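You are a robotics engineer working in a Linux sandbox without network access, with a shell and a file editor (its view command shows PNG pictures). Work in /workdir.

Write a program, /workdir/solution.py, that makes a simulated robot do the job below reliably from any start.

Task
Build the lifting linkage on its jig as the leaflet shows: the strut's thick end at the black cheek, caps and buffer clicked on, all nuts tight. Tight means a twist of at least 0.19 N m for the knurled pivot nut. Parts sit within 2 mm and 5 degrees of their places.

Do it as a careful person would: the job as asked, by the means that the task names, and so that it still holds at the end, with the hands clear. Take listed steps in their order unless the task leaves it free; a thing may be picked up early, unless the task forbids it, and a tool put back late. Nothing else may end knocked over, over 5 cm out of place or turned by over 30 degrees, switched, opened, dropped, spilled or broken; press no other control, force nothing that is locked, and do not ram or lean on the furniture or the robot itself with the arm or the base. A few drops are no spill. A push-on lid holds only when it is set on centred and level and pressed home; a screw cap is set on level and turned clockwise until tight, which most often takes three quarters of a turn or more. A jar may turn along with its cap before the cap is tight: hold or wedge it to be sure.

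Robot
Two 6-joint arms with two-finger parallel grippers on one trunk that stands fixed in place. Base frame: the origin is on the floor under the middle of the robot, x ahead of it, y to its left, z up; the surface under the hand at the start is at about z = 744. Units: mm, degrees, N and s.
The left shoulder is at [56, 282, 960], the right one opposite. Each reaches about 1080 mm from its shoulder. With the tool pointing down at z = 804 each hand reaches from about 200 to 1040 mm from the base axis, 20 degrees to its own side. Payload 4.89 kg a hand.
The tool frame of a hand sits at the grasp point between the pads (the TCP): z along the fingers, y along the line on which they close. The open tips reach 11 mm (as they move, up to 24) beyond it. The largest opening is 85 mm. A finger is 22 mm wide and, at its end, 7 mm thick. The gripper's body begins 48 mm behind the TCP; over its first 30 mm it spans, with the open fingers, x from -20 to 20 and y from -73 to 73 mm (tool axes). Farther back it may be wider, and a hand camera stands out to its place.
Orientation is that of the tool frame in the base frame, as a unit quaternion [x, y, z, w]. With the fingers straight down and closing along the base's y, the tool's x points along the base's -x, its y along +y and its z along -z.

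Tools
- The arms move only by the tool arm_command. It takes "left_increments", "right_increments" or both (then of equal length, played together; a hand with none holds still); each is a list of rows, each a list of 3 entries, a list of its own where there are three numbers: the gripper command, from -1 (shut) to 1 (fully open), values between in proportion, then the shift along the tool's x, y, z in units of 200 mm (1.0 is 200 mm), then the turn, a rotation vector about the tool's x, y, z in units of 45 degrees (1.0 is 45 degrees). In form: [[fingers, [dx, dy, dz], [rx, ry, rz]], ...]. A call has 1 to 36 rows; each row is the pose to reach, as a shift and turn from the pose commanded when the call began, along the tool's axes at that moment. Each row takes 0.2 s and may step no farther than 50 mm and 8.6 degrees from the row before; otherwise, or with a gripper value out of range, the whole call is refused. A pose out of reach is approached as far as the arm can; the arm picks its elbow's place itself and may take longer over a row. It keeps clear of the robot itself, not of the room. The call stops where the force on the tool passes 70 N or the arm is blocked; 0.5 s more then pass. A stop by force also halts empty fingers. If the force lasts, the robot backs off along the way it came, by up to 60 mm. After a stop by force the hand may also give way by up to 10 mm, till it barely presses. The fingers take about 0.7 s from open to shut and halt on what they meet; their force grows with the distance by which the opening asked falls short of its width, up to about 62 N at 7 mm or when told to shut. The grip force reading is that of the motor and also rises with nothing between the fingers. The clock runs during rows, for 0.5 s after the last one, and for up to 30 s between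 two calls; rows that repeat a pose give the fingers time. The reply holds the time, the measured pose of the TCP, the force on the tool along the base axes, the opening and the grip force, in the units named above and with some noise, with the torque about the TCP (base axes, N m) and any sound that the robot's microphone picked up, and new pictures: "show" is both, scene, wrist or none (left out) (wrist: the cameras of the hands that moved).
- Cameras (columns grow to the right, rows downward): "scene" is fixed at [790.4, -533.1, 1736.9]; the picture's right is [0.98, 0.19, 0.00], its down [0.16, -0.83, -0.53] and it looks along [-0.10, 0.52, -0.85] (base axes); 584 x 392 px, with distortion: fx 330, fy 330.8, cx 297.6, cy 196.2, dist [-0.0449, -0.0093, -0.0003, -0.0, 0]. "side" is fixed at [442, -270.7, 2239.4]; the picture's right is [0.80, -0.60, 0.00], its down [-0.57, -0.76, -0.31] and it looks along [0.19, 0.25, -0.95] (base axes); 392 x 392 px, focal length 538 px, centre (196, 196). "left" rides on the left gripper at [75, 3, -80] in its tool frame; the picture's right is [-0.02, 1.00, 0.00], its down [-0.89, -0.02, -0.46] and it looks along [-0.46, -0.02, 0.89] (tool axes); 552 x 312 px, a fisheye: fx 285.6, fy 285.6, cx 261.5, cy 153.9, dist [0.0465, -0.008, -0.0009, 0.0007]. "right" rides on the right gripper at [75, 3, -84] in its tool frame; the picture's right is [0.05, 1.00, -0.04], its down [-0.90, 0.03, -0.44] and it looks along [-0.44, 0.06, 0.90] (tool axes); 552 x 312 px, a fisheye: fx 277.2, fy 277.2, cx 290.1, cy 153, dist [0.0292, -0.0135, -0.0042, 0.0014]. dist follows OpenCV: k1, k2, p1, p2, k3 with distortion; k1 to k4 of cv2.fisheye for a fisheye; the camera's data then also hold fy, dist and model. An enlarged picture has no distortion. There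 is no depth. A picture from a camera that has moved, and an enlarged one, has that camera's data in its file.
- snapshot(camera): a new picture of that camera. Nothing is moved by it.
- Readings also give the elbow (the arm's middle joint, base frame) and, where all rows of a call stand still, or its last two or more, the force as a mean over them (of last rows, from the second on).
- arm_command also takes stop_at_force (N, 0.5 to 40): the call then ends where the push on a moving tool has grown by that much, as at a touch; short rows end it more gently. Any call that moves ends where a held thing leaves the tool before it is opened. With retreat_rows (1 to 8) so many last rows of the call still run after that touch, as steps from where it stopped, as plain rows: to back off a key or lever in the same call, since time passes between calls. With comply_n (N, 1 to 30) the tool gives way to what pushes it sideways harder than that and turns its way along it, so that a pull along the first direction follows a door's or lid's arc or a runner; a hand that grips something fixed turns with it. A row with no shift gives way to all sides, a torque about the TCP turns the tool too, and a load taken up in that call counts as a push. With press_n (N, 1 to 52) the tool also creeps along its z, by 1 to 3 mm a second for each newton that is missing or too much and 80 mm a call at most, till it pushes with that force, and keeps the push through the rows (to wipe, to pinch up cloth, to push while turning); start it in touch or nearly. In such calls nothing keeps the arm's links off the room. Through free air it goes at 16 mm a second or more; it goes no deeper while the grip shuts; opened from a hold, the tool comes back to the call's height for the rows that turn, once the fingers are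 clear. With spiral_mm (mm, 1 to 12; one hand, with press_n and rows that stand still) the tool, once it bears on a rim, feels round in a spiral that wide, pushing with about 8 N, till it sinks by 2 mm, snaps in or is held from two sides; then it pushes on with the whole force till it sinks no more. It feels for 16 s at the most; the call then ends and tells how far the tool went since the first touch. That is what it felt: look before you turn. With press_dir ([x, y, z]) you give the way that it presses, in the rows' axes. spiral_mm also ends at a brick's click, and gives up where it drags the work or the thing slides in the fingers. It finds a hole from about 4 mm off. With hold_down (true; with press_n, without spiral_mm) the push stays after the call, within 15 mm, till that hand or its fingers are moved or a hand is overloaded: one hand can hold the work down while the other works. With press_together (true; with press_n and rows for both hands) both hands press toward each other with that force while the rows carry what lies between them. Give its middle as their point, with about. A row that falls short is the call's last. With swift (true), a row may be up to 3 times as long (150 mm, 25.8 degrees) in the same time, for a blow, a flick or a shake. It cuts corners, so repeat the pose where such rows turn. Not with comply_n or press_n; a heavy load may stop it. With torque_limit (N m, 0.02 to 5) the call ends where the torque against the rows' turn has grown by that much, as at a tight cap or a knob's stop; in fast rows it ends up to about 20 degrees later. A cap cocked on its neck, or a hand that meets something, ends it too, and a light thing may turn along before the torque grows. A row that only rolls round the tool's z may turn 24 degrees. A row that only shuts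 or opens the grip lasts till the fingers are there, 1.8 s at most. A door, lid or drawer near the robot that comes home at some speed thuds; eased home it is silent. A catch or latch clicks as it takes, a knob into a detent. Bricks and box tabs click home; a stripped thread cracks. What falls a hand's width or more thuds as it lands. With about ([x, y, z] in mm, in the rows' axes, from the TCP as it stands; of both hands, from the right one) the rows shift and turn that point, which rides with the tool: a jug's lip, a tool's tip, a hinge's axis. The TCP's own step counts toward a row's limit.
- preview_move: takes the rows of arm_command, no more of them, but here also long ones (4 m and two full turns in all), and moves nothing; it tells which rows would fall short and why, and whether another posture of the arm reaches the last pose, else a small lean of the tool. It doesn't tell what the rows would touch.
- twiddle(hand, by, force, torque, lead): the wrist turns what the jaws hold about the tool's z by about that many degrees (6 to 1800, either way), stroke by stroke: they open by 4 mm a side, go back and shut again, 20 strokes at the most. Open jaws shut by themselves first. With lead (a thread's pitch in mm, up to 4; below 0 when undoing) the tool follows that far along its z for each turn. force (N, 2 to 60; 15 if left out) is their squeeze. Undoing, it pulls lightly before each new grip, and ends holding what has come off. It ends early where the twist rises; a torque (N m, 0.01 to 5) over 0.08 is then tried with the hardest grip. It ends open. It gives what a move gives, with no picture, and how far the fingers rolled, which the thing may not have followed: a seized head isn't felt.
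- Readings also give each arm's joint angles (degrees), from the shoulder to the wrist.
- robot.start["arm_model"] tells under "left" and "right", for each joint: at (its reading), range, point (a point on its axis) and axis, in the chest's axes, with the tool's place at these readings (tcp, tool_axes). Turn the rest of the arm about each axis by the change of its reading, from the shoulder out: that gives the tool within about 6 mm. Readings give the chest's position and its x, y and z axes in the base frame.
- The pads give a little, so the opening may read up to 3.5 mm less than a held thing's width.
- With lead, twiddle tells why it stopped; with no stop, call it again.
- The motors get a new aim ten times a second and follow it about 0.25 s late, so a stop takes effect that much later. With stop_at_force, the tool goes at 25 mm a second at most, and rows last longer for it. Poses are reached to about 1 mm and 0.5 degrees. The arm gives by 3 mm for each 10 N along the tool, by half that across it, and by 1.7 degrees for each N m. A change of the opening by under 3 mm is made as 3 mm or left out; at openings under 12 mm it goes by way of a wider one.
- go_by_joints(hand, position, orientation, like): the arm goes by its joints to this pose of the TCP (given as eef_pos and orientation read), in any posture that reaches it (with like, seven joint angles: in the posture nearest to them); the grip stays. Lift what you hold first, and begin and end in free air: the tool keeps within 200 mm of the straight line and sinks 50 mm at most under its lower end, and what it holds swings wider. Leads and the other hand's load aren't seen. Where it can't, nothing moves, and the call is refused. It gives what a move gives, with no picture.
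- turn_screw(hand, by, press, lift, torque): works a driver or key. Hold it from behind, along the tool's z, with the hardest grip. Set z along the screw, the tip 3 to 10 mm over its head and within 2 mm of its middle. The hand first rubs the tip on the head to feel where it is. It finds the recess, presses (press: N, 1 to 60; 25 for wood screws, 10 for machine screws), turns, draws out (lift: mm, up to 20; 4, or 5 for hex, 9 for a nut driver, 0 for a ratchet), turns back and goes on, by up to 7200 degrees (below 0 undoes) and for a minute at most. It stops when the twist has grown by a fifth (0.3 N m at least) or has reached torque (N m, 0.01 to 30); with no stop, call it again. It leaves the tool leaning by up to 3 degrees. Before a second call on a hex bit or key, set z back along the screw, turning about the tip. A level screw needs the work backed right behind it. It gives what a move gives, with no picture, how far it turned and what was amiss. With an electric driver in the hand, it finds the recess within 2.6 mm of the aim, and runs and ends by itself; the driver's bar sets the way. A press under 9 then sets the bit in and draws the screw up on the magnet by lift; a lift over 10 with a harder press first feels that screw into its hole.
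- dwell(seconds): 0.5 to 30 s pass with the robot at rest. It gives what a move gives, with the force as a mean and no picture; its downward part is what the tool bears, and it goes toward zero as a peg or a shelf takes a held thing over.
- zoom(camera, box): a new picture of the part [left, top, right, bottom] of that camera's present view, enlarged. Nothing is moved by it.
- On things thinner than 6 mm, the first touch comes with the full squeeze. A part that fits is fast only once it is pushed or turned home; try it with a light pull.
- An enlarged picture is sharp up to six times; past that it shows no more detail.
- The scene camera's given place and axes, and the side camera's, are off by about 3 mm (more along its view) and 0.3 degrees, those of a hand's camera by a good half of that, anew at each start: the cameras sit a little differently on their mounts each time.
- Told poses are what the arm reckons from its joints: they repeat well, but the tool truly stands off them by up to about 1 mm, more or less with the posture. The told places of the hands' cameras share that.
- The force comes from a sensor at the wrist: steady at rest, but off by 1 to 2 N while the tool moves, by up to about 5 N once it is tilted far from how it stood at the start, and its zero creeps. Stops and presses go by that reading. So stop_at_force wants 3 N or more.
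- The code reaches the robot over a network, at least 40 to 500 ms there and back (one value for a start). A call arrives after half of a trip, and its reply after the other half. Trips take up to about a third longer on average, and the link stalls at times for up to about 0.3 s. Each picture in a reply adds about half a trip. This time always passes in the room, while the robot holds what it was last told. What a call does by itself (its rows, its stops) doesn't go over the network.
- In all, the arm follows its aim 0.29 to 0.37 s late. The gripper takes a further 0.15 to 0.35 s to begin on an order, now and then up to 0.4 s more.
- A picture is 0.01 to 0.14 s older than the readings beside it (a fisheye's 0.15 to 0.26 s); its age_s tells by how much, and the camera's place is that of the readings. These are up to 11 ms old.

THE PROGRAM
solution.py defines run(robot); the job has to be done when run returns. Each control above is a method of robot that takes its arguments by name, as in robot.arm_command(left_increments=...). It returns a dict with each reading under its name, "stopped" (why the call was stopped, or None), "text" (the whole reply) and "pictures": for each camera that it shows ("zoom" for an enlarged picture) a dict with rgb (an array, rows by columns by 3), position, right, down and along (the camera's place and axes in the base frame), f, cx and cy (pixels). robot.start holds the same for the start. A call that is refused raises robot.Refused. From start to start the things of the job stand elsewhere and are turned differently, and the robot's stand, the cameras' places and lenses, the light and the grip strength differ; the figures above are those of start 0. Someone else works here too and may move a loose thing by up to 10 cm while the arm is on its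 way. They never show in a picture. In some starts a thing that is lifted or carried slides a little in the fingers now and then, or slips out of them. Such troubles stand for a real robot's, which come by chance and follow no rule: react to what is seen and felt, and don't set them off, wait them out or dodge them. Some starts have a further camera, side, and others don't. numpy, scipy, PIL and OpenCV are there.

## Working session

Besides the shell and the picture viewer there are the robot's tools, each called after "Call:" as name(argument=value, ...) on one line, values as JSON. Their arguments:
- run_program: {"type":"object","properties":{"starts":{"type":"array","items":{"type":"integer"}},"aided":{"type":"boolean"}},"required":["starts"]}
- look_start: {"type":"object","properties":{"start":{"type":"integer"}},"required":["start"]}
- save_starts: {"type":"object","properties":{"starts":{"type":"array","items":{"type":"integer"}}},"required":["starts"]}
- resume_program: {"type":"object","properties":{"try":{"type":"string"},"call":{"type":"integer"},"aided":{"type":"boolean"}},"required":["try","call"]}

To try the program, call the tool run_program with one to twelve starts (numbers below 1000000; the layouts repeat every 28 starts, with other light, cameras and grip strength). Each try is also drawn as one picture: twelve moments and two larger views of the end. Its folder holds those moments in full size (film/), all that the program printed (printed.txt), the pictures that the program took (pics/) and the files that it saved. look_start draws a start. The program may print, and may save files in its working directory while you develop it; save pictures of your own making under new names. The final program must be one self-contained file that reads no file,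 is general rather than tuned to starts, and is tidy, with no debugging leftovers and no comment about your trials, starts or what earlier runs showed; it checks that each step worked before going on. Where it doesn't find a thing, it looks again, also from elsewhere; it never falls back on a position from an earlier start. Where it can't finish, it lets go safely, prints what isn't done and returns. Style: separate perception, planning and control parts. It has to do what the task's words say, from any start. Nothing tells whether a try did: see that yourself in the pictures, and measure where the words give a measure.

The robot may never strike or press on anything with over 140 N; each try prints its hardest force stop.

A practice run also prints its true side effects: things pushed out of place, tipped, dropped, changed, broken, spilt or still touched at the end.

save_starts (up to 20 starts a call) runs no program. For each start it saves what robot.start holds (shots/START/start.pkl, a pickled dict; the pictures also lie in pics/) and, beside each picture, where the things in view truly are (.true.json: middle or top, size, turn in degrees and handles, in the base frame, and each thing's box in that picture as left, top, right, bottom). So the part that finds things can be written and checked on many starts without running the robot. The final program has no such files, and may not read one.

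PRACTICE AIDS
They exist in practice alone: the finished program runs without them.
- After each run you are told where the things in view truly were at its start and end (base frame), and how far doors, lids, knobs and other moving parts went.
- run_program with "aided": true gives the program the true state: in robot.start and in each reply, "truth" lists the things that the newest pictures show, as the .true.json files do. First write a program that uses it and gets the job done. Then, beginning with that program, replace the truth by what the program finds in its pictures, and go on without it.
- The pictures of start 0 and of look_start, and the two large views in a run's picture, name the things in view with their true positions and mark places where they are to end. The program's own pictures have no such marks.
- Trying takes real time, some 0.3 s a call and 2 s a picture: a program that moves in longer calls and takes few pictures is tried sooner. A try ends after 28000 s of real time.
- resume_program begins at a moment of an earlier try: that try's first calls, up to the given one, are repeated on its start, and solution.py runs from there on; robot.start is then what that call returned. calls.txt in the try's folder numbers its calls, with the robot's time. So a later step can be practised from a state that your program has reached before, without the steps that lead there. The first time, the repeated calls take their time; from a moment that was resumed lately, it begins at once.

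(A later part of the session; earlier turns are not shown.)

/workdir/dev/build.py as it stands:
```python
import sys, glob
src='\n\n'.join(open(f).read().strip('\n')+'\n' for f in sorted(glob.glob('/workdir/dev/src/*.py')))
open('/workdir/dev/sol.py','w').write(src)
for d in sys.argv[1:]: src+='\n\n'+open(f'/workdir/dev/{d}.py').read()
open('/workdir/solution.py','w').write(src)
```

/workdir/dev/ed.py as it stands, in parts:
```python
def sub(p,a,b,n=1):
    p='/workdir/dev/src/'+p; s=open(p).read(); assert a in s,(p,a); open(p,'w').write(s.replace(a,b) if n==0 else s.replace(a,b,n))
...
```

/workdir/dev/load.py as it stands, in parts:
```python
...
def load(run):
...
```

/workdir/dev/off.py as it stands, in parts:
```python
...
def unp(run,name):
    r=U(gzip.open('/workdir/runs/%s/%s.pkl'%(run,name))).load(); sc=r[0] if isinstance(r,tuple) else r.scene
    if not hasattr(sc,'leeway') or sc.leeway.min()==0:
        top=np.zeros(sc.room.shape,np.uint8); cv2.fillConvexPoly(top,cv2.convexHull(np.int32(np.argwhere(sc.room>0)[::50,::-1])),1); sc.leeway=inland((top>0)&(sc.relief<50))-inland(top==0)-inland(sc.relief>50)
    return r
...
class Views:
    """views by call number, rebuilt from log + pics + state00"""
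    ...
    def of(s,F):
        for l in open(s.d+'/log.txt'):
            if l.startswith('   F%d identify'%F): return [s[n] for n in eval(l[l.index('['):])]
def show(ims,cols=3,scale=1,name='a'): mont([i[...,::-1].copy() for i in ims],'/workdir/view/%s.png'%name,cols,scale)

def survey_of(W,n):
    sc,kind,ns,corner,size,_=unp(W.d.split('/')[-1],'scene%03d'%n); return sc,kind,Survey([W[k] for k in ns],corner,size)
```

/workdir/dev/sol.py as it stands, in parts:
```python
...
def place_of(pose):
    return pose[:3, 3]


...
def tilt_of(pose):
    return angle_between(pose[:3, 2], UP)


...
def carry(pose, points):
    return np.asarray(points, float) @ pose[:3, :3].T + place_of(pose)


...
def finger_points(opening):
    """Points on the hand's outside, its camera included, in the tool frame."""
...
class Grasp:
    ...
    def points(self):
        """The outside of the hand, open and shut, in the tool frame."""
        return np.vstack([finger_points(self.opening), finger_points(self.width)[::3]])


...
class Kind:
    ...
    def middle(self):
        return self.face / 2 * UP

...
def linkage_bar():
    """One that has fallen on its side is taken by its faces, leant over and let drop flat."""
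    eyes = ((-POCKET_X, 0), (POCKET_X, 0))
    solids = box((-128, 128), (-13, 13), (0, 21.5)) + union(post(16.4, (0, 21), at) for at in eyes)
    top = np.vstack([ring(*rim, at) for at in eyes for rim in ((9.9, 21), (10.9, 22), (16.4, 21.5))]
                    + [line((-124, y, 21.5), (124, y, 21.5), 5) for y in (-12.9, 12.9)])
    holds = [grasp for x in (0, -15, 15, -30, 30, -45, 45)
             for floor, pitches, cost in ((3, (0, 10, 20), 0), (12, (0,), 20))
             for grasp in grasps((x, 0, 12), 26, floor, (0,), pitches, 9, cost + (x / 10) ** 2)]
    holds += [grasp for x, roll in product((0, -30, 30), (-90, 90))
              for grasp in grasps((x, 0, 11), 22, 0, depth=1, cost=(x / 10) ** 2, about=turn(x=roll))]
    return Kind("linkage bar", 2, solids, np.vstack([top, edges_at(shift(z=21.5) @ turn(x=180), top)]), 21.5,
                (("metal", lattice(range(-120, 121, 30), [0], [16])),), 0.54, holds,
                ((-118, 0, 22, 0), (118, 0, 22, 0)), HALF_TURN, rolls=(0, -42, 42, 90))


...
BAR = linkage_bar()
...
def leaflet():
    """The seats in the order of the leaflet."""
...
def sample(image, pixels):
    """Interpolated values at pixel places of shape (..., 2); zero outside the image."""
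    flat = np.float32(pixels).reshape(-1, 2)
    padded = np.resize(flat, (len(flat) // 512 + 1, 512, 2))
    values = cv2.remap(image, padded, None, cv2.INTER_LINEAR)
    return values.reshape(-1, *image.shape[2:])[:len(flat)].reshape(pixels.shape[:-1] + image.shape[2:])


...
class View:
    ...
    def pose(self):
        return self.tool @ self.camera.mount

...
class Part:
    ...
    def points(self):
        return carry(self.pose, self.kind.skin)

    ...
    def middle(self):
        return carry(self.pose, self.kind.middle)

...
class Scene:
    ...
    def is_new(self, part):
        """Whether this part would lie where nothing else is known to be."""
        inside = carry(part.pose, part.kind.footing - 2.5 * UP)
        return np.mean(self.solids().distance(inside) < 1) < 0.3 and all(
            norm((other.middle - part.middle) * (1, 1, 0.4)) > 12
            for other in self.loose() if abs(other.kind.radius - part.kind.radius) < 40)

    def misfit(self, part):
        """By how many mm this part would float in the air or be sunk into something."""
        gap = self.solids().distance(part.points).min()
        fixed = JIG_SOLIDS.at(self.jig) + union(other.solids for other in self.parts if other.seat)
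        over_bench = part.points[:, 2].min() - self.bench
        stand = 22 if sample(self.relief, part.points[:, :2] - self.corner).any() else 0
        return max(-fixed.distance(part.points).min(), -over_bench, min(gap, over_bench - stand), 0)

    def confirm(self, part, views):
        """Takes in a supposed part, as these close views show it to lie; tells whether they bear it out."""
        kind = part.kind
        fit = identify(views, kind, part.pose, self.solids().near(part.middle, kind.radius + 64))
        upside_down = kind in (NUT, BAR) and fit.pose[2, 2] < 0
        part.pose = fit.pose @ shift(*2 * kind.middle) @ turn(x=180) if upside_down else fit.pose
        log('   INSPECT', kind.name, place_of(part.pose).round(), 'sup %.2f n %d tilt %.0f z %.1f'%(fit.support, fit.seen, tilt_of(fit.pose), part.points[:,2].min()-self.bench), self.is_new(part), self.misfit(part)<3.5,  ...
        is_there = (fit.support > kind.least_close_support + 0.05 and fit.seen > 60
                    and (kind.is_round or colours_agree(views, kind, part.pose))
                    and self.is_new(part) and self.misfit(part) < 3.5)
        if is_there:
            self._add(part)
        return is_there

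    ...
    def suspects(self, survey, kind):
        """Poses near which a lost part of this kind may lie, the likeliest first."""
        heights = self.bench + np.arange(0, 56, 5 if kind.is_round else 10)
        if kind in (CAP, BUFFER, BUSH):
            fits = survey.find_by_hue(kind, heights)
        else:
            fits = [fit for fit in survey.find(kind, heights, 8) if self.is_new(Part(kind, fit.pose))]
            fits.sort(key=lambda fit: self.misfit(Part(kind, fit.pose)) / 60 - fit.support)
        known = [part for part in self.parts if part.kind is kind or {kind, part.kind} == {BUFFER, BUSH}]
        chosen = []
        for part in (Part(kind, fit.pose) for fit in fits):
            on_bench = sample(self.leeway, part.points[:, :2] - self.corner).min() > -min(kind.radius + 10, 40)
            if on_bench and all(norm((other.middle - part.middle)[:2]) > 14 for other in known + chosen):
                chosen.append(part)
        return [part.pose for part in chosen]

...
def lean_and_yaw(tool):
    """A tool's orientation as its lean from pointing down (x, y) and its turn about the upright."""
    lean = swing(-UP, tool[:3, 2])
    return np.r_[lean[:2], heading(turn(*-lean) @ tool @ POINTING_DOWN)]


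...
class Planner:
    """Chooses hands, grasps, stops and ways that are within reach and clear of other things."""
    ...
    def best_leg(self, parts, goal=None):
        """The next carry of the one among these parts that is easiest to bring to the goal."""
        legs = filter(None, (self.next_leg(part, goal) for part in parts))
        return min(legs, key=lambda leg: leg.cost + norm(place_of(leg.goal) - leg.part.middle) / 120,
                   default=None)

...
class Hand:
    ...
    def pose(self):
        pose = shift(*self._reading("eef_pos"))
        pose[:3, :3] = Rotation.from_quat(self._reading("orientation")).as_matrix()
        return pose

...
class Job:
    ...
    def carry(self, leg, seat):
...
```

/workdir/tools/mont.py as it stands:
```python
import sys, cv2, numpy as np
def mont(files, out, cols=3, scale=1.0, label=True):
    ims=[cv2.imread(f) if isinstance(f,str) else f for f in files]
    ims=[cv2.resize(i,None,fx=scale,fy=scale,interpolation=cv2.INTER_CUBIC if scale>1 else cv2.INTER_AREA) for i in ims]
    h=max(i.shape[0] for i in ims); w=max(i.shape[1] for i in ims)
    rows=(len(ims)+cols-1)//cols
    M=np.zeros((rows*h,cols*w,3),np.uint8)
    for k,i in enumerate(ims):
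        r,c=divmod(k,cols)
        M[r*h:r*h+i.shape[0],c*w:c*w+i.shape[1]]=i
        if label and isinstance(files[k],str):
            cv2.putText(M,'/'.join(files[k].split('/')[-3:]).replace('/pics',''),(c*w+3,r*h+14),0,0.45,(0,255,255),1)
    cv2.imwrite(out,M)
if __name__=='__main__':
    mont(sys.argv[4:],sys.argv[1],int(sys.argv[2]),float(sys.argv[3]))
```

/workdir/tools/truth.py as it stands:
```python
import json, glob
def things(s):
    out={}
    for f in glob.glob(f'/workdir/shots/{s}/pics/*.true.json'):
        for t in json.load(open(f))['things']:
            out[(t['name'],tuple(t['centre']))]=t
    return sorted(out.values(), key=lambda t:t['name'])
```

Call:
resume_program(try="036_start56", call=56)

```text
start 56: the program ran to its end; ended at 423 s after 103 calls; force stops 0; side effects: none; picture: runs/040_start56/film.png
truly, at the start (base frame, mm): pinned column cheek middle [965.0, -79.0, 773.0], turned -68.0 degrees; outer column cheek middle [770.0, 573.0, 761.0], turned -110.0 degrees; flanged bush middle [800.0, -298.0, 757.0], turned -162.0 degrees; flanged bush middle [509.0, 207.0, 757.0], turned 39.0 degrees; pinned head cheek middle [765.0, 397.0, 773.0], turned -106.0 degrees; outer head cheek middle [867.0, -256.0, 761.0], turned -124.0 degrees; flanged bush middle [812.0, -110.0, 757.0], turned 148.0 degrees; flanged bush middle [638.0, -281.0, 757.0], turned 179.0 degrees; gas strut middle [633.0, -73.0, 764.0], turned -75.0 degrees; linkage bar middle [548.0, 291.0, 755.0], turned -70.0 degrees; linkage bar middle [647.0, 260.0, 755.0], turned -73.0 degrees; eye cap middle [541.0, 578.0, 749.0], turned 20.0 degrees; knurled pivot nut middle [690.0, 500.0, 750.0], turned 56.0 degrees; knurled pivot nut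 middle [684.0, -72.0, 750.0], turned 57.0 degrees; eye cap middle [830.0, -170.0, 749.0], turned -177.0 degrees; knurled pivot nut middle [700.0, -332.0, 750.0], turned 117.0 degrees
truly, at the end (base frame, mm): pinned column cheek middle [965.0, -79.0, 773.0], turned -68.0 degrees; outer column cheek middle [770.0, 573.0, 761.0], turned -110.0 degrees; flanged bush middle [800.0, -298.0, 757.0], turned -162.0 degrees; flanged bush middle [509.0, 207.0, 757.0], turned 39.0 degrees; pinned head cheek middle [765.0, 397.0, 773.0], turned -106.0 degrees; outer head cheek middle [867.0, -256.0, 761.0], turned -124.0 degrees; flanged bush middle [812.0, -110.0, 757.0], turned 148.0 degrees; flanged bush middle [638.0, -281.0, 757.0], turned 179.0 degrees; gas strut middle [633.0, -73.0, 764.0], turned -75.0 degrees; linkage bar middle [617.0, 669.0, 755.0], turned 8.0 degrees; linkage bar middle [581.0, 278.0, 755.0], turned -72.0 degrees; eye cap middle [541.0, 578.0, 749.0], turned 20.0 degrees; knurled pivot nut middle [690.0, 500.0, 750.0], turned 56.0 degrees; knurled pivot nut middle [684.0, -72.0, 750.0], turned 57.0 degrees; eye cap middle [830.0, -170.0, 749.0], turned -177.0 degrees; knurled pivot nut middle [700.0, -332.0, 750.0], turned 117.0 degrees
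```

```bash
cd /workdir && python3 tools/sum.py 040; grep -v "^  #\|gap" runs/040_start56/log.txt | cut -c1-170 | head -90
```

```text
040_start56 -1:stop(linkage,1); -1:IF8 0.77 n1317 t1 z-1.3; -1:stop(linkage,2); -1:IF17 0.75 n1316 t4 z-1.8; -1:stop(linkage,0); -1:IF26 0.76 n1259 t1 z-1.0; END real 268 cpu 45 mem 213
 LEG left linkage bar stop cost 0.9 w 26 [547. 292. 745.] [  0.   0. -70.] -> [622.9 635.4 744.3] [ 0. -0. 11.]
   F0 locate sup 0.77 n 378 [-0.02  0.06 -0.36] [ 0.06 -0.03  0.02]
   F1 locate sup 0.77 n 378 [-0.  0.  0.] [ 0. -0.  0.]
   F2 locate sup 0.74 n 612 [-0.11  0.02  0.21] [ 0.05 -0.02 -0.02]
   F3 locate sup 0.83 n 235 [-0.21  0.21  0.24] [0. 0. 0.]
   F4 locate sup 0.75 n 706 [-0.07  0.    0.08] [0.02 0.02 0.01]
   F5 locate sup 0.95 n 94 [-0.13 -0.05  0.05] [-0. -0.  0.]
   F6 check_hold sup 0.77 n 57 [-0.   -0.71  0.  ] [-0.02  0.19  0.06]
   F7 check_hold sup 0.71 n 61 [-0.  -0.1  0. ] [-0.    0.14  0.12]
TIPPED 0
   SUSPECTS 85 [[620.0, 654.0, 743.0], [743.0, 371.0, 746.0], [822.0, 799.0, 749.0], [744.0, 408.0, 745.0]]
   F8 identify [87, 89, 91]
   INSPECT linkage bar [621. 652. 744.] sup 0.77 n 1317 tilt 1 z -1.3 True True True
  tilt 1.4790005687591916 True
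 LEG left linkage bar stop cost 1.9 w 26 [647. 260. 745.] [  0.  -0. -72.] -> [590.4 282.4 744.3] [ -0.  -0. -72.]
   F9 locate sup 0.79 n 378 [-0.09  0.08 -0.85] [-0.05  0.12 -0.06]
   F10 locate sup 0.81 n 323 [-0.    0.    0.04] [-0. -0. -0.]
   F11 locate sup 0.71 n 611 [-0.16 -0.01  0.24] [-0.04  0.11 -0.02]
   F12 locate sup 0.80 n 233 [-0.22  0.19  0.32] [0. 0. 0.]
   F13 locate sup 0.72 n 704 [-0.1   0.03  0.19] [0.03 0.1  0.01]
   F14 locate sup 0.96 n 94 [-0.11 -0.03  0.04] [-0. -0.  0.]
   F15 check_hold sup 0.80 n 56 [ 0.   -0.71  0.  ] [-0.02 -0.02 -0.02]
   F16 check_hold sup 0.69 n 61 [ 0.   -0.03  0.  ] [ 0.   -0.01 -0.02]
TIPPED 1
   SUSPECTS 118 [[581.0, 278.0, 743.0], [631.0, 4.0, 751.0], [594.0, 8.0, 742.0], [621.0, 298.0, 751.0]]
   F17 identify [120, 122, 124]
   INSPECT linkage bar [582. 279. 744.] sup 0.75 n 1316 tilt 4 z -1.8 True True True
  tilt 3.5975278449617063 True
 LEG left linkage bar stop cost 0.5 w 26 [621. 652. 745.] [1. 0. 9.] -> [619.  655.  744.3] [ 0. -0.  9.]
   F18 locate sup 0.76 n 377 [-0.17 -0.62 -0.58] [-0.44  0.12 -0.01]
   F19 locate sup 0.78 n 311 [-0.   -0.    0.03] [-0. -0.  0.]
   F20 locate sup 0.75 n 612 [-0.02 -0.21  0.3 ] [-0.45 -0.04  0.  ]
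   F21 locate sup 0.82 n 234 [-0.22 -0.09  0.29] [-0. -0.  0.]
   F22 locate sup 0.79 n 703 [ 0.02 -0.09  0.  ] [-0.23 -0.04  0.01]
   F23 locate sup 0.98 n 93 [ 0.01 -0.03  0.05] [ 0. -0.  0.]
   F24 check_hold sup 0.67 n 61 [-0.    0.16  0.  ] [0.01 0.03 0.1 ]
   F25 check_hold sup 0.63 n 61 [-0.   -0.03  0.  ] [0.   0.15 0.03]
TIPPED 2
   SUSPECTS 152 [[617.0, 669.0, 744.0], [823.0, 811.0, 747.0], [670.0, 381.0, 773.0], [727.0, 550.0, 751.0]]
   F26 identify [154, 156, 158]
   INSPECT linkage bar [617. 670. 744.] sup 0.76 n 1259 tilt 1 z -1.0 True True True
  tilt 0.8340098220569713 True
END real 268 cpu 45 mem 213
```

```bash
cd /workdir/dev && cat > t12.py <<'EOF'
from off import *
W=Views('036_start57'); sc,kind,S=survey_of(W,446)
pl=Planner(sc,{s:h.reach for s,h in W.job.hands.items()})
print([place_of(p).round() for p in sc.suspects(S,BAR)[:3]])
g=sc.suspects(S,BAR)[0]
for F in (160,164,168):
    p=Part(BAR,g); ok=sc.confirm(p,W.of(F))
    t=time.time(); leg=pl.best_leg([p],sc.jig@leaflet()[11].pose)
    if leg:
        a=p.pose@leg.taken_as@leg.grasp.tool
        print(ok,leg.side,leg.is_last,round(leg.cost),leg.grasp.width,place_of(a).round(1),lean_and_yaw(a).round(),'->',place_of(leg.goal).round(),tilt_of(leg.goal),lean_and_yaw(leg.goal@leg.grasp.tool).round(),time.time()-t, 'tip z',carry(a,finger_points(22))[:,2].min()-sc.bench)
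    else: print('noleg')
    if ok: sc.parts.remove(p)
EOF
python3 t12.py
```

```text
[array([874., 251., 742.]), array([895., 182., 743.]), array([568., 185., 752.])]
   INSPECT linkage bar [870. 242. 748.] sup 0.67 n 559 tilt 35 z 3.0 True True True
noleg
   INSPECT linkage bar [879. 245. 737.] sup 0.64 n 569 tilt 36 z -12.7 True False True
noleg
   INSPECT linkage bar [873. 241. 746.] sup 0.68 n 561 tilt 35 z 0.8 True True True
noleg
```

```bash
cd /workdir/dev && cat > t13.py <<'EOF'
from off import *
import sys
W=Views('036_start57'); sc,kind,S=survey_of(W,446)
F=pickle.load(open(W.d+'/fits.pkl','rb'))
ids=[i for i,f in enumerate(F) if f['who']=='identify' and f['kind']=='linkage bar']
ids=ids[:24][int(sys.argv[1])::2]
for i in ids:
    p=Part(BAR,F[i]['guess']); print(i,place_of(p.pose).round(),end=''); ok=sc.confirm(p,W.of(i))
    if ok: sc.parts.remove(p)
EOF
python3 t13.py 0 > /tmp/a0 & python3 t13.py 1 > /tmp/a1; wait; cat /tmp/a0 /tmp/a1 | sort -n
```

```text
142 [522. 309. 753.]   INSPECT linkage bar [519. 315. 739.] sup 0.40 n 1145 tilt 4 z -1.6 True False True
143 [548. 403. 743.]   INSPECT linkage bar [547. 405. 743.] sup 0.31 n 1226 tilt 4 z -1.5 True True True
144 [871. 172. 754.]   INSPECT linkage bar [872. 175. 771.] sup 0.49 n 1236 tilt 74 z 13.3 True True True
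145 [569.  43. 734.]   INSPECT linkage bar [566.  40. 732.] sup 0.40 n 988 tilt 2 z -5.5 True False True
146 [363. 533. 734.]   INSPECT linkage bar [358. 533. 750.] sup 0.28 n 891 tilt 8 z -2.8 True True True
147 [893. 181. 741.]   INSPECT linkage bar [878. 189. 752.] sup 0.63 n 1162 tilt 84 z 0.2 True True True
148 [574. 186. 744.]   INSPECT linkage bar [556. 183. 750.] sup 0.73 n 1198 tilt 88 z -1.9 True True True
149 [742. 104. 756.]   INSPECT linkage bar [751. 110. 749.] sup 0.25 n 620 tilt 15 z -2.8 False False True
160 [574. 185. 744.]   INSPECT linkage bar [561. 183. 744.] sup 0.68 n 1220 tilt 79 z -9.7 True False True
161 [896. 182. 743.]   INSPECT linkage bar [879. 189. 751.] sup 0.62 n 1160 tilt 85 z -0.4 True True True
162 [872. 251. 743.]   INSPECT linkage bar [862. 238. 752.] sup 0.57 n 1249 tilt 80 z -1.3 True True True
163 [571. 209. 745.]   INSPECT linkage bar [556. 183. 749.] sup 0.73 n 1245 tilt 88 z -2.2 True True True
164 [574. 185. 744.]   INSPECT linkage bar [560. 186. 745.] sup 0.68 n 1222 tilt 79 z -5.8 True False True
165 [896. 182. 744.]   INSPECT linkage bar [879. 188. 750.] sup 0.62 n 1171 tilt 84 z -1.9 True True True
166 [872. 251. 742.]   INSPECT linkage bar [863. 234. 754.] sup 0.59 n 1254 tilt 80 z 0.1 True True True
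167 [571. 206. 744.]   INSPECT linkage bar [556. 183. 749.] sup 0.72 n 1243 tilt 88 z -2.2 True True True
168 [574. 186. 745.]   INSPECT linkage bar [561. 182. 745.] sup 0.68 n 1223 tilt 79 z -6.5 True False True
169 [577. 166. 744.]   INSPECT linkage bar [557. 179. 752.] sup 0.70 n 1302 tilt 89 z 0.5 True True True
170 [893. 181. 741.]   INSPECT linkage bar [879. 188. 750.] sup 0.63 n 1170 tilt 84 z -2.2 True True True
171 [870. 249. 744.]   INSPECT linkage bar [886. 244. 750.] sup 0.54 n 1246 tilt 94 z -3.4 True True True
172 [574. 185. 744.]   INSPECT linkage bar [561. 183. 744.] sup 0.70 n 1227 tilt 79 z -8.7 True False True
173 [896. 182. 743.]   INSPECT linkage bar [886. 190. 732.] sup 0.57 n 1175 tilt 84 z -37.7 True False True
174 [872. 252. 743.]   INSPECT linkage bar [864. 240. 741.] sup 0.53 n 1241 tilt 81 z -25.2 True False True
175 [657.  91. 756.]   INSPECT linkage bar [661.  86. 760.] sup 0.42 n 1058 tilt 93 z 7.7 True False True
```

```bash
cd /workdir/dev && cat load.py | head -60; cat > t14.py <<'EOF'
from off import *
W=Views('036_start57')
ims=[]
for i in (147,162,148):
    for v in W.of(i): ims.append(cv2.resize(np.uint8(v.rgb if v.rgb.max()>2 else v.rgb*255),(480,400)))
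show(ims,3)
EOF
python3 t14.py
```

```text
import sys,glob,pickle,json,time
sys.path[:0]=['/workdir/dev','/workdir/tools']
from sol import *
from mont import mont
from truth import things
np.set_printoptions(suppress=True, precision=2, linewidth=200)
class Cam(HandCamera):
    def __init__(s,told): s.told_mount=s.mount=told; s.white=np.full(3,230.)
def load(run):
    if not run.startswith('/'): run='/workdir/runs/'+run
    P=pickle.load(open(run+'/pics.pkl','rb')); files=sorted(glob.glob(run+'/pics/*_zoom.json'),key=lambda f:int(f.split('/')[-1].split('_')[0]))
    J=[(json.load(open(f)),f) for f in files]
    cams={}; V=[]; k=0
    for p in P:
        pic=dict(p['picture'])
        for kk in range(k,len(J)):
            if np.allclose(J[kk][0]['position'],pic['position']) and np.allclose(J[kk][0]['along'],pic['along']): break
        else: V.append(None); continue
        k=kk+1
        pic['rgb']=cv2.imread(J[kk][1][:-4]+'png')[...,::-1].copy()
        c=cams.setdefault(p['cam'],Cam(p['told'])); c.mount=p['mount']
        v=View(pic,c,p['opening']); v.n=p['n']; v.file=J[kk][1][:-4]+'png'; V.append(v)
    return V,list(cams.values())
def save(name,rgb): cv2.imwrite('/workdir/view/'+name+'.png',np.uint8(np.clip(rgb,0,255))[...,::-1])
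def draw(view,items,img=None,scale=1):
    img=cv2.resize(view.rgb,None,fx=scale,fy=scale,interpolation=cv2.INTER_CUBIC) if img is None else img
    for edges,pose,col in items:
        for u,v in (view.project(view.edge_points(edges_at(pose,edges)))+.5)*scale-.5:
            if 0<=u<img.shape[1]-1 and 0<=v<img.shape[0]-1: img[int(round(v)),int(round(u))]=col
    return img
```

View /workdir/view/a.png

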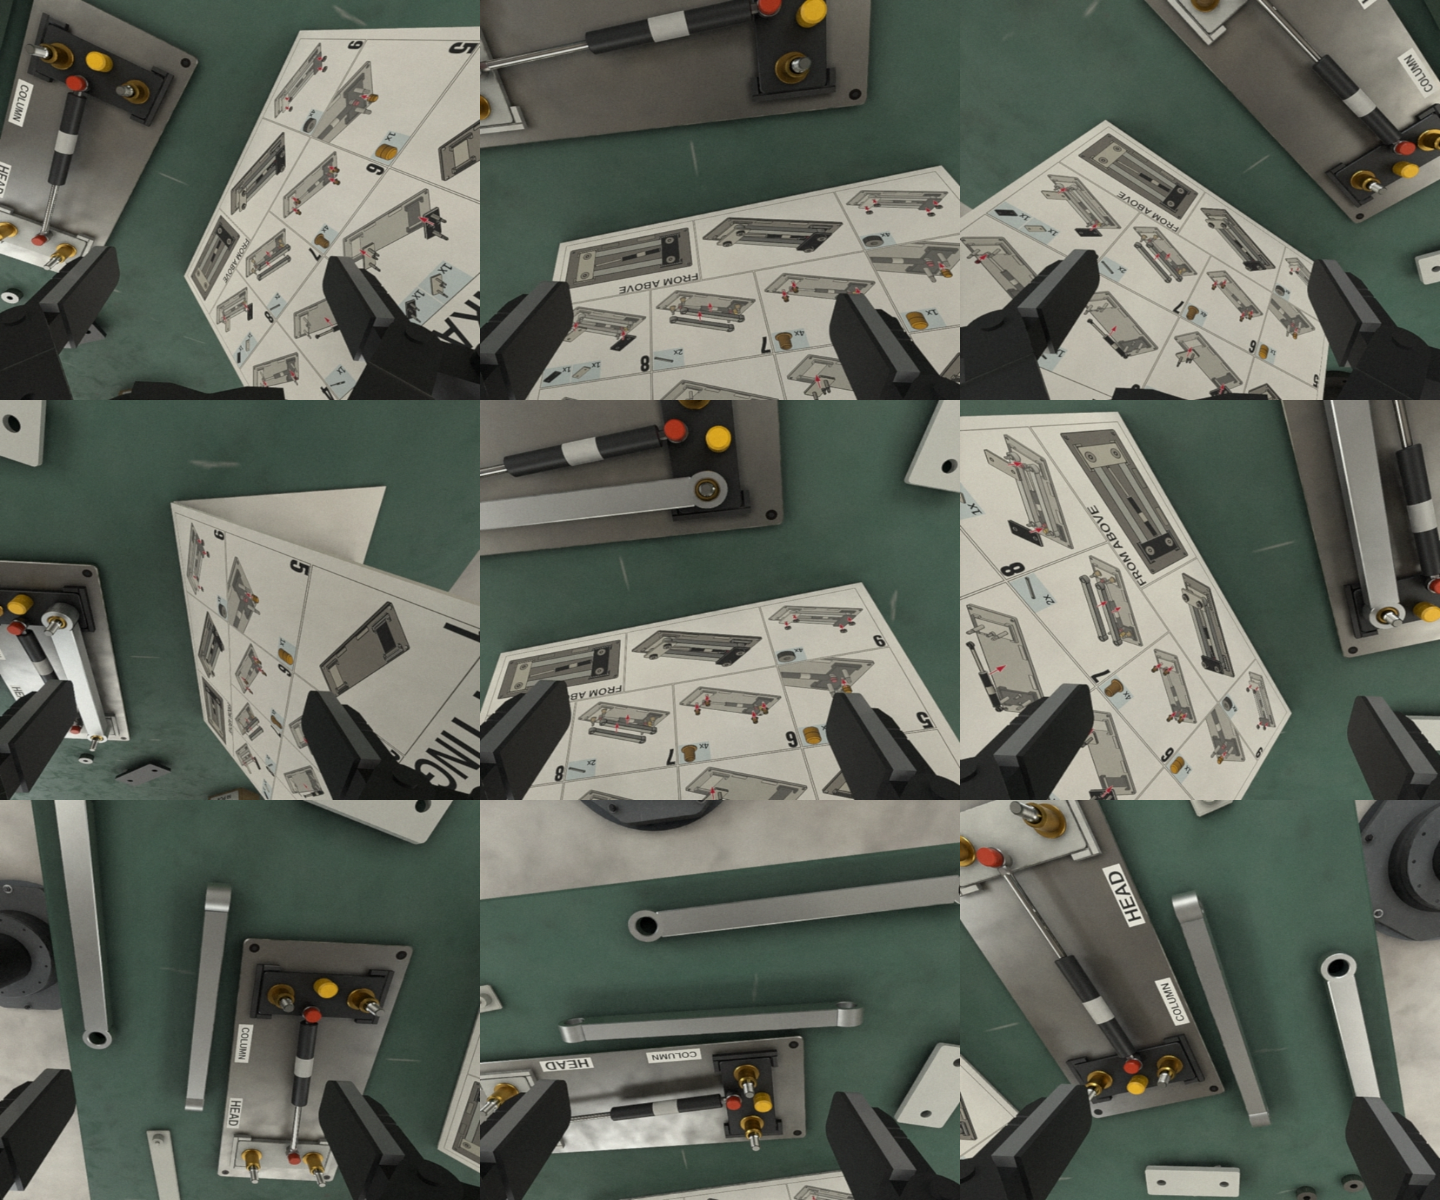

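```bash
cd /workdir/dev && cat > t15.py <<'EOF'
from off import *
W=Views('036_start57'); sc,kind,S=survey_of(W,446)
for pose in sc.suspects(S,BAR)[:8]:
    p=Part(BAR,pose); L=sample(sc.leeway,p.points[:,:2]-sc.corner); print(p.middle.round(),L.min(),np.median(L),L.max())
for run in ['036_start%d'%k for k in (34,47,56,57,58,59,61)]+['031_start%d'%k for k in range(40,47)]:
    s=unp(run,'state00').scene
    print(run,sorted((round(float(np.median(sample(s.leeway,p.points[:,:2]-s.corner)))),p.kind.name) for p in s.parts)[:2])
im=np.dstack([np.clip(128+sc.leeway*2,0,255),np.clip(sc.room*3,0,255),np.clip(sc.relief*20,0,255)]).astype(np.uint8)
show([im],1,0.5)
EOF
python3 t15.py
```

```text
[872. 251. 753.] -28.020864 -8.990583 7.520625
[895. 182. 754.] -30.44479 -11.904255 7.3977375
[568. 185. 762.] 139.31941 160.67264 181.99603
[747.  83. 795.] 123.672676 161.32037 205.61865
[659.  91. 766.] 205.29636 220.74078 249.69101
[717. 104. 797.] 162.74042 184.48413 208.59322
[444. 624. 756.] -16.443907 80.9413 124.774956
[565. 208. 758.] 139.73108 161.04405 182.38687
036_start34 [(43, 'flanged bush'), (73, 'buffer')]
036_start47 [(41, 'eye cap'), (43, 'gas strut')]
036_start56 [(13, 'flanged bush'), (46, 'flanged bush')]
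036_start57 [(30, 'buffer'), (38, 'flanged bush')]
036_start58 [(28, 'flanged bush'), (62, 'gas strut')]
036_start59 [(25, 'flanged bush'), (49, 'eye cap')]
036_start61 [(34, 'eye cap'), (42, 'gas strut')]
031_start40 [(26, 'gas strut'), (45, 'knurled pivot nut')]
031_start41 [(25, 'gas strut'), (76, 'buffer')]
031_start42 [(17, 'flanged bush'), (27, 'eye cap')]
031_start43 [(33, 'flanged bush'), (65, 'eye cap')]
031_start44 [(42, 'linkage bar'), (75, 'gas strut')]
031_start45 [(16, 'flanged bush'), (23, 'flanged bush')]
031_start46 [(16, 'flanged bush'), (17, 'flanged bush')]
```

```bash
cd /workdir/dev && cat ed.py && python3 - <<'EOF'
from ed import *
sub('37_scene','''    def misfit(self, part):''','''    def is_on_bench(self, part):
        """Whether this part would lie on the bench's top, and not in a tall thing, as which a lost cheek is mapped."""
        leeway, radius = sample(self.leeway, part.points[:, :2] - self.corner), part.kind.radius
        return leeway.min() > -min(radius + 10, 40) and (radius < 100 or np.median(leeway) > 15)

    def misfit(self, part):''')
sub('37_scene','''            on_bench = sample(self.leeway, part.points[:, :2] - self.corner).min() > -min(kind.radius + 10, 40)
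            if on_bench and all(norm((other.middle - part.middle)[:2]) > 14 for other in known + chosen):''','''            is_apart = all(norm((other.middle - part.middle)[:2]) > 14 for other in known + chosen)
            if is_apart and self.is_on_bench(part):''')
sub('37_scene','''and self.is_new(part) and self.misfit(part) < 3.5)''','''and self.is_new(part) and self.is_on_bench(part) and self.misfit(part) < 3.5)''')
sub('20_models','''HALF_TURN, rolls=(0, -42, 42, 90))''','''HALF_TURN, rolls=(0, -42, 42, 90), least_close_support=0.5)''')
EOF
python3 build.py dbg; python3 t12.py
```

```text
def sub(p,a,b,n=1):
    p='/workdir/dev/src/'+p; s=open(p).read(); assert a in s,(p,a); open(p,'w').write(s.replace(a,b) if n==0 else s.replace(a,b,n))
def between(p,a,b,new):
    p='/workdir/dev/src/'+p; s=open(p).read(); i=s.index(a); j=s.index(b,i) if b else len(s); open(p,'w').write(s[:i]+new+s[j:])
[array([874., 251., 742.]), array([895., 182., 743.]), array([568., 185., 752.])]
   INSPECT linkage bar [870. 242. 748.] sup 0.67 n 559 tilt 35 z 3.0 True True True
noleg
   INSPECT linkage bar [879. 245. 737.] sup 0.64 n 569 tilt 36 z -12.7 True False True
noleg
   INSPECT linkage bar [873. 241. 746.] sup 0.68 n 561 tilt 35 z 0.8 True True True
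nolegTraceback (most recent call last):
  File "<stdin>", line 2, in <module>
  File "/workdir/dev/ed.py", line 2, in sub
    p='/workdir/dev/src/'+p; s=open(p).read(); assert a in s,(p,a); open(p,'w').write(s.replace(a,b) if n==0 else s.replace(a,b,n))
                               ~~~~^^^
FileNotFoundError: [Errno 2] No such file or directory: '/workdir/dev/src/37_scene'
```

```bash
cd /workdir/dev && python3 - <<'EOF'
from ed import *
sub('37_scene.py','''    def misfit(self, part):''','''    def is_on_bench(self, part):
        """Whether this part would lie on the bench and outside tall things; a lost cheek is mapped as one."""
        leeway, radius = sample(self.leeway, part.points[:, :2] - self.corner), part.kind.radius
        return leeway.min() > -min(radius + 10, 40) and (radius < 100 or np.median(leeway) > 15)

    def misfit(self, part):''')
sub('37_scene.py','''            on_bench = sample(self.leeway, part.points[:, :2] - self.corner).min() > -min(kind.radius + 10, 40)
            if on_bench and all(norm((other.middle - part.middle)[:2]) > 14 for other in known + chosen):''','''            is_apart = all(norm((other.middle - part.middle)[:2]) > 14 for other in known + chosen)
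            if is_apart and self.is_on_bench(part):''')
sub('37_scene.py','''and self.is_new(part) and self.misfit(part) < 3.5)''','''and self.is_new(part) and self.is_on_bench(part) and self.misfit(part) < 3.5)''')
sub('20_models.py','''HALF_TURN, rolls=(0, -42, 42, 90))''','''HALF_TURN,
                rolls=(0, -42, 42, 90), least_close_support=0.5)''')
EOF
python3 build.py dbg; python3 t12.py
```

```text
[array([568., 185., 752.]), array([747.,  83., 784.]), array([658.,  91., 756.])]
   INSPECT linkage bar [578. 187. 751.] sup 0.64 n 1207 tilt 90 z -2.0 True True True
True left False 69 22 [567.2 185.6 775.8] [  1.   0. -83.] -> [ 800. -128.  746.] 42.0 [-47.  -8.   9.] 2.6169543266296387 tip z 16.55987769816818
   INSPECT linkage bar [578. 187. 750.] sup 0.67 n 1221 tilt 90 z -2.2 True True True
True left False 69 22 [567.5 185.9 775.1] [  0.   0. -83.] -> [ 800. -128.  746.] 42.0 [-47.  -8.   9.] 2.628199815750122 tip z 15.830455518516715
   INSPECT linkage bar [578. 187. 750.] sup 0.65 n 1207 tilt 90 z -2.8 True True True
True left False 69 22 [567.4 185.7 775.7] [  0.   0. -83.] -> [ 800. -128.  746.] 42.0 [-47.  -8.   9.] 2.5931556224823 tip z 16.46245345579746
```

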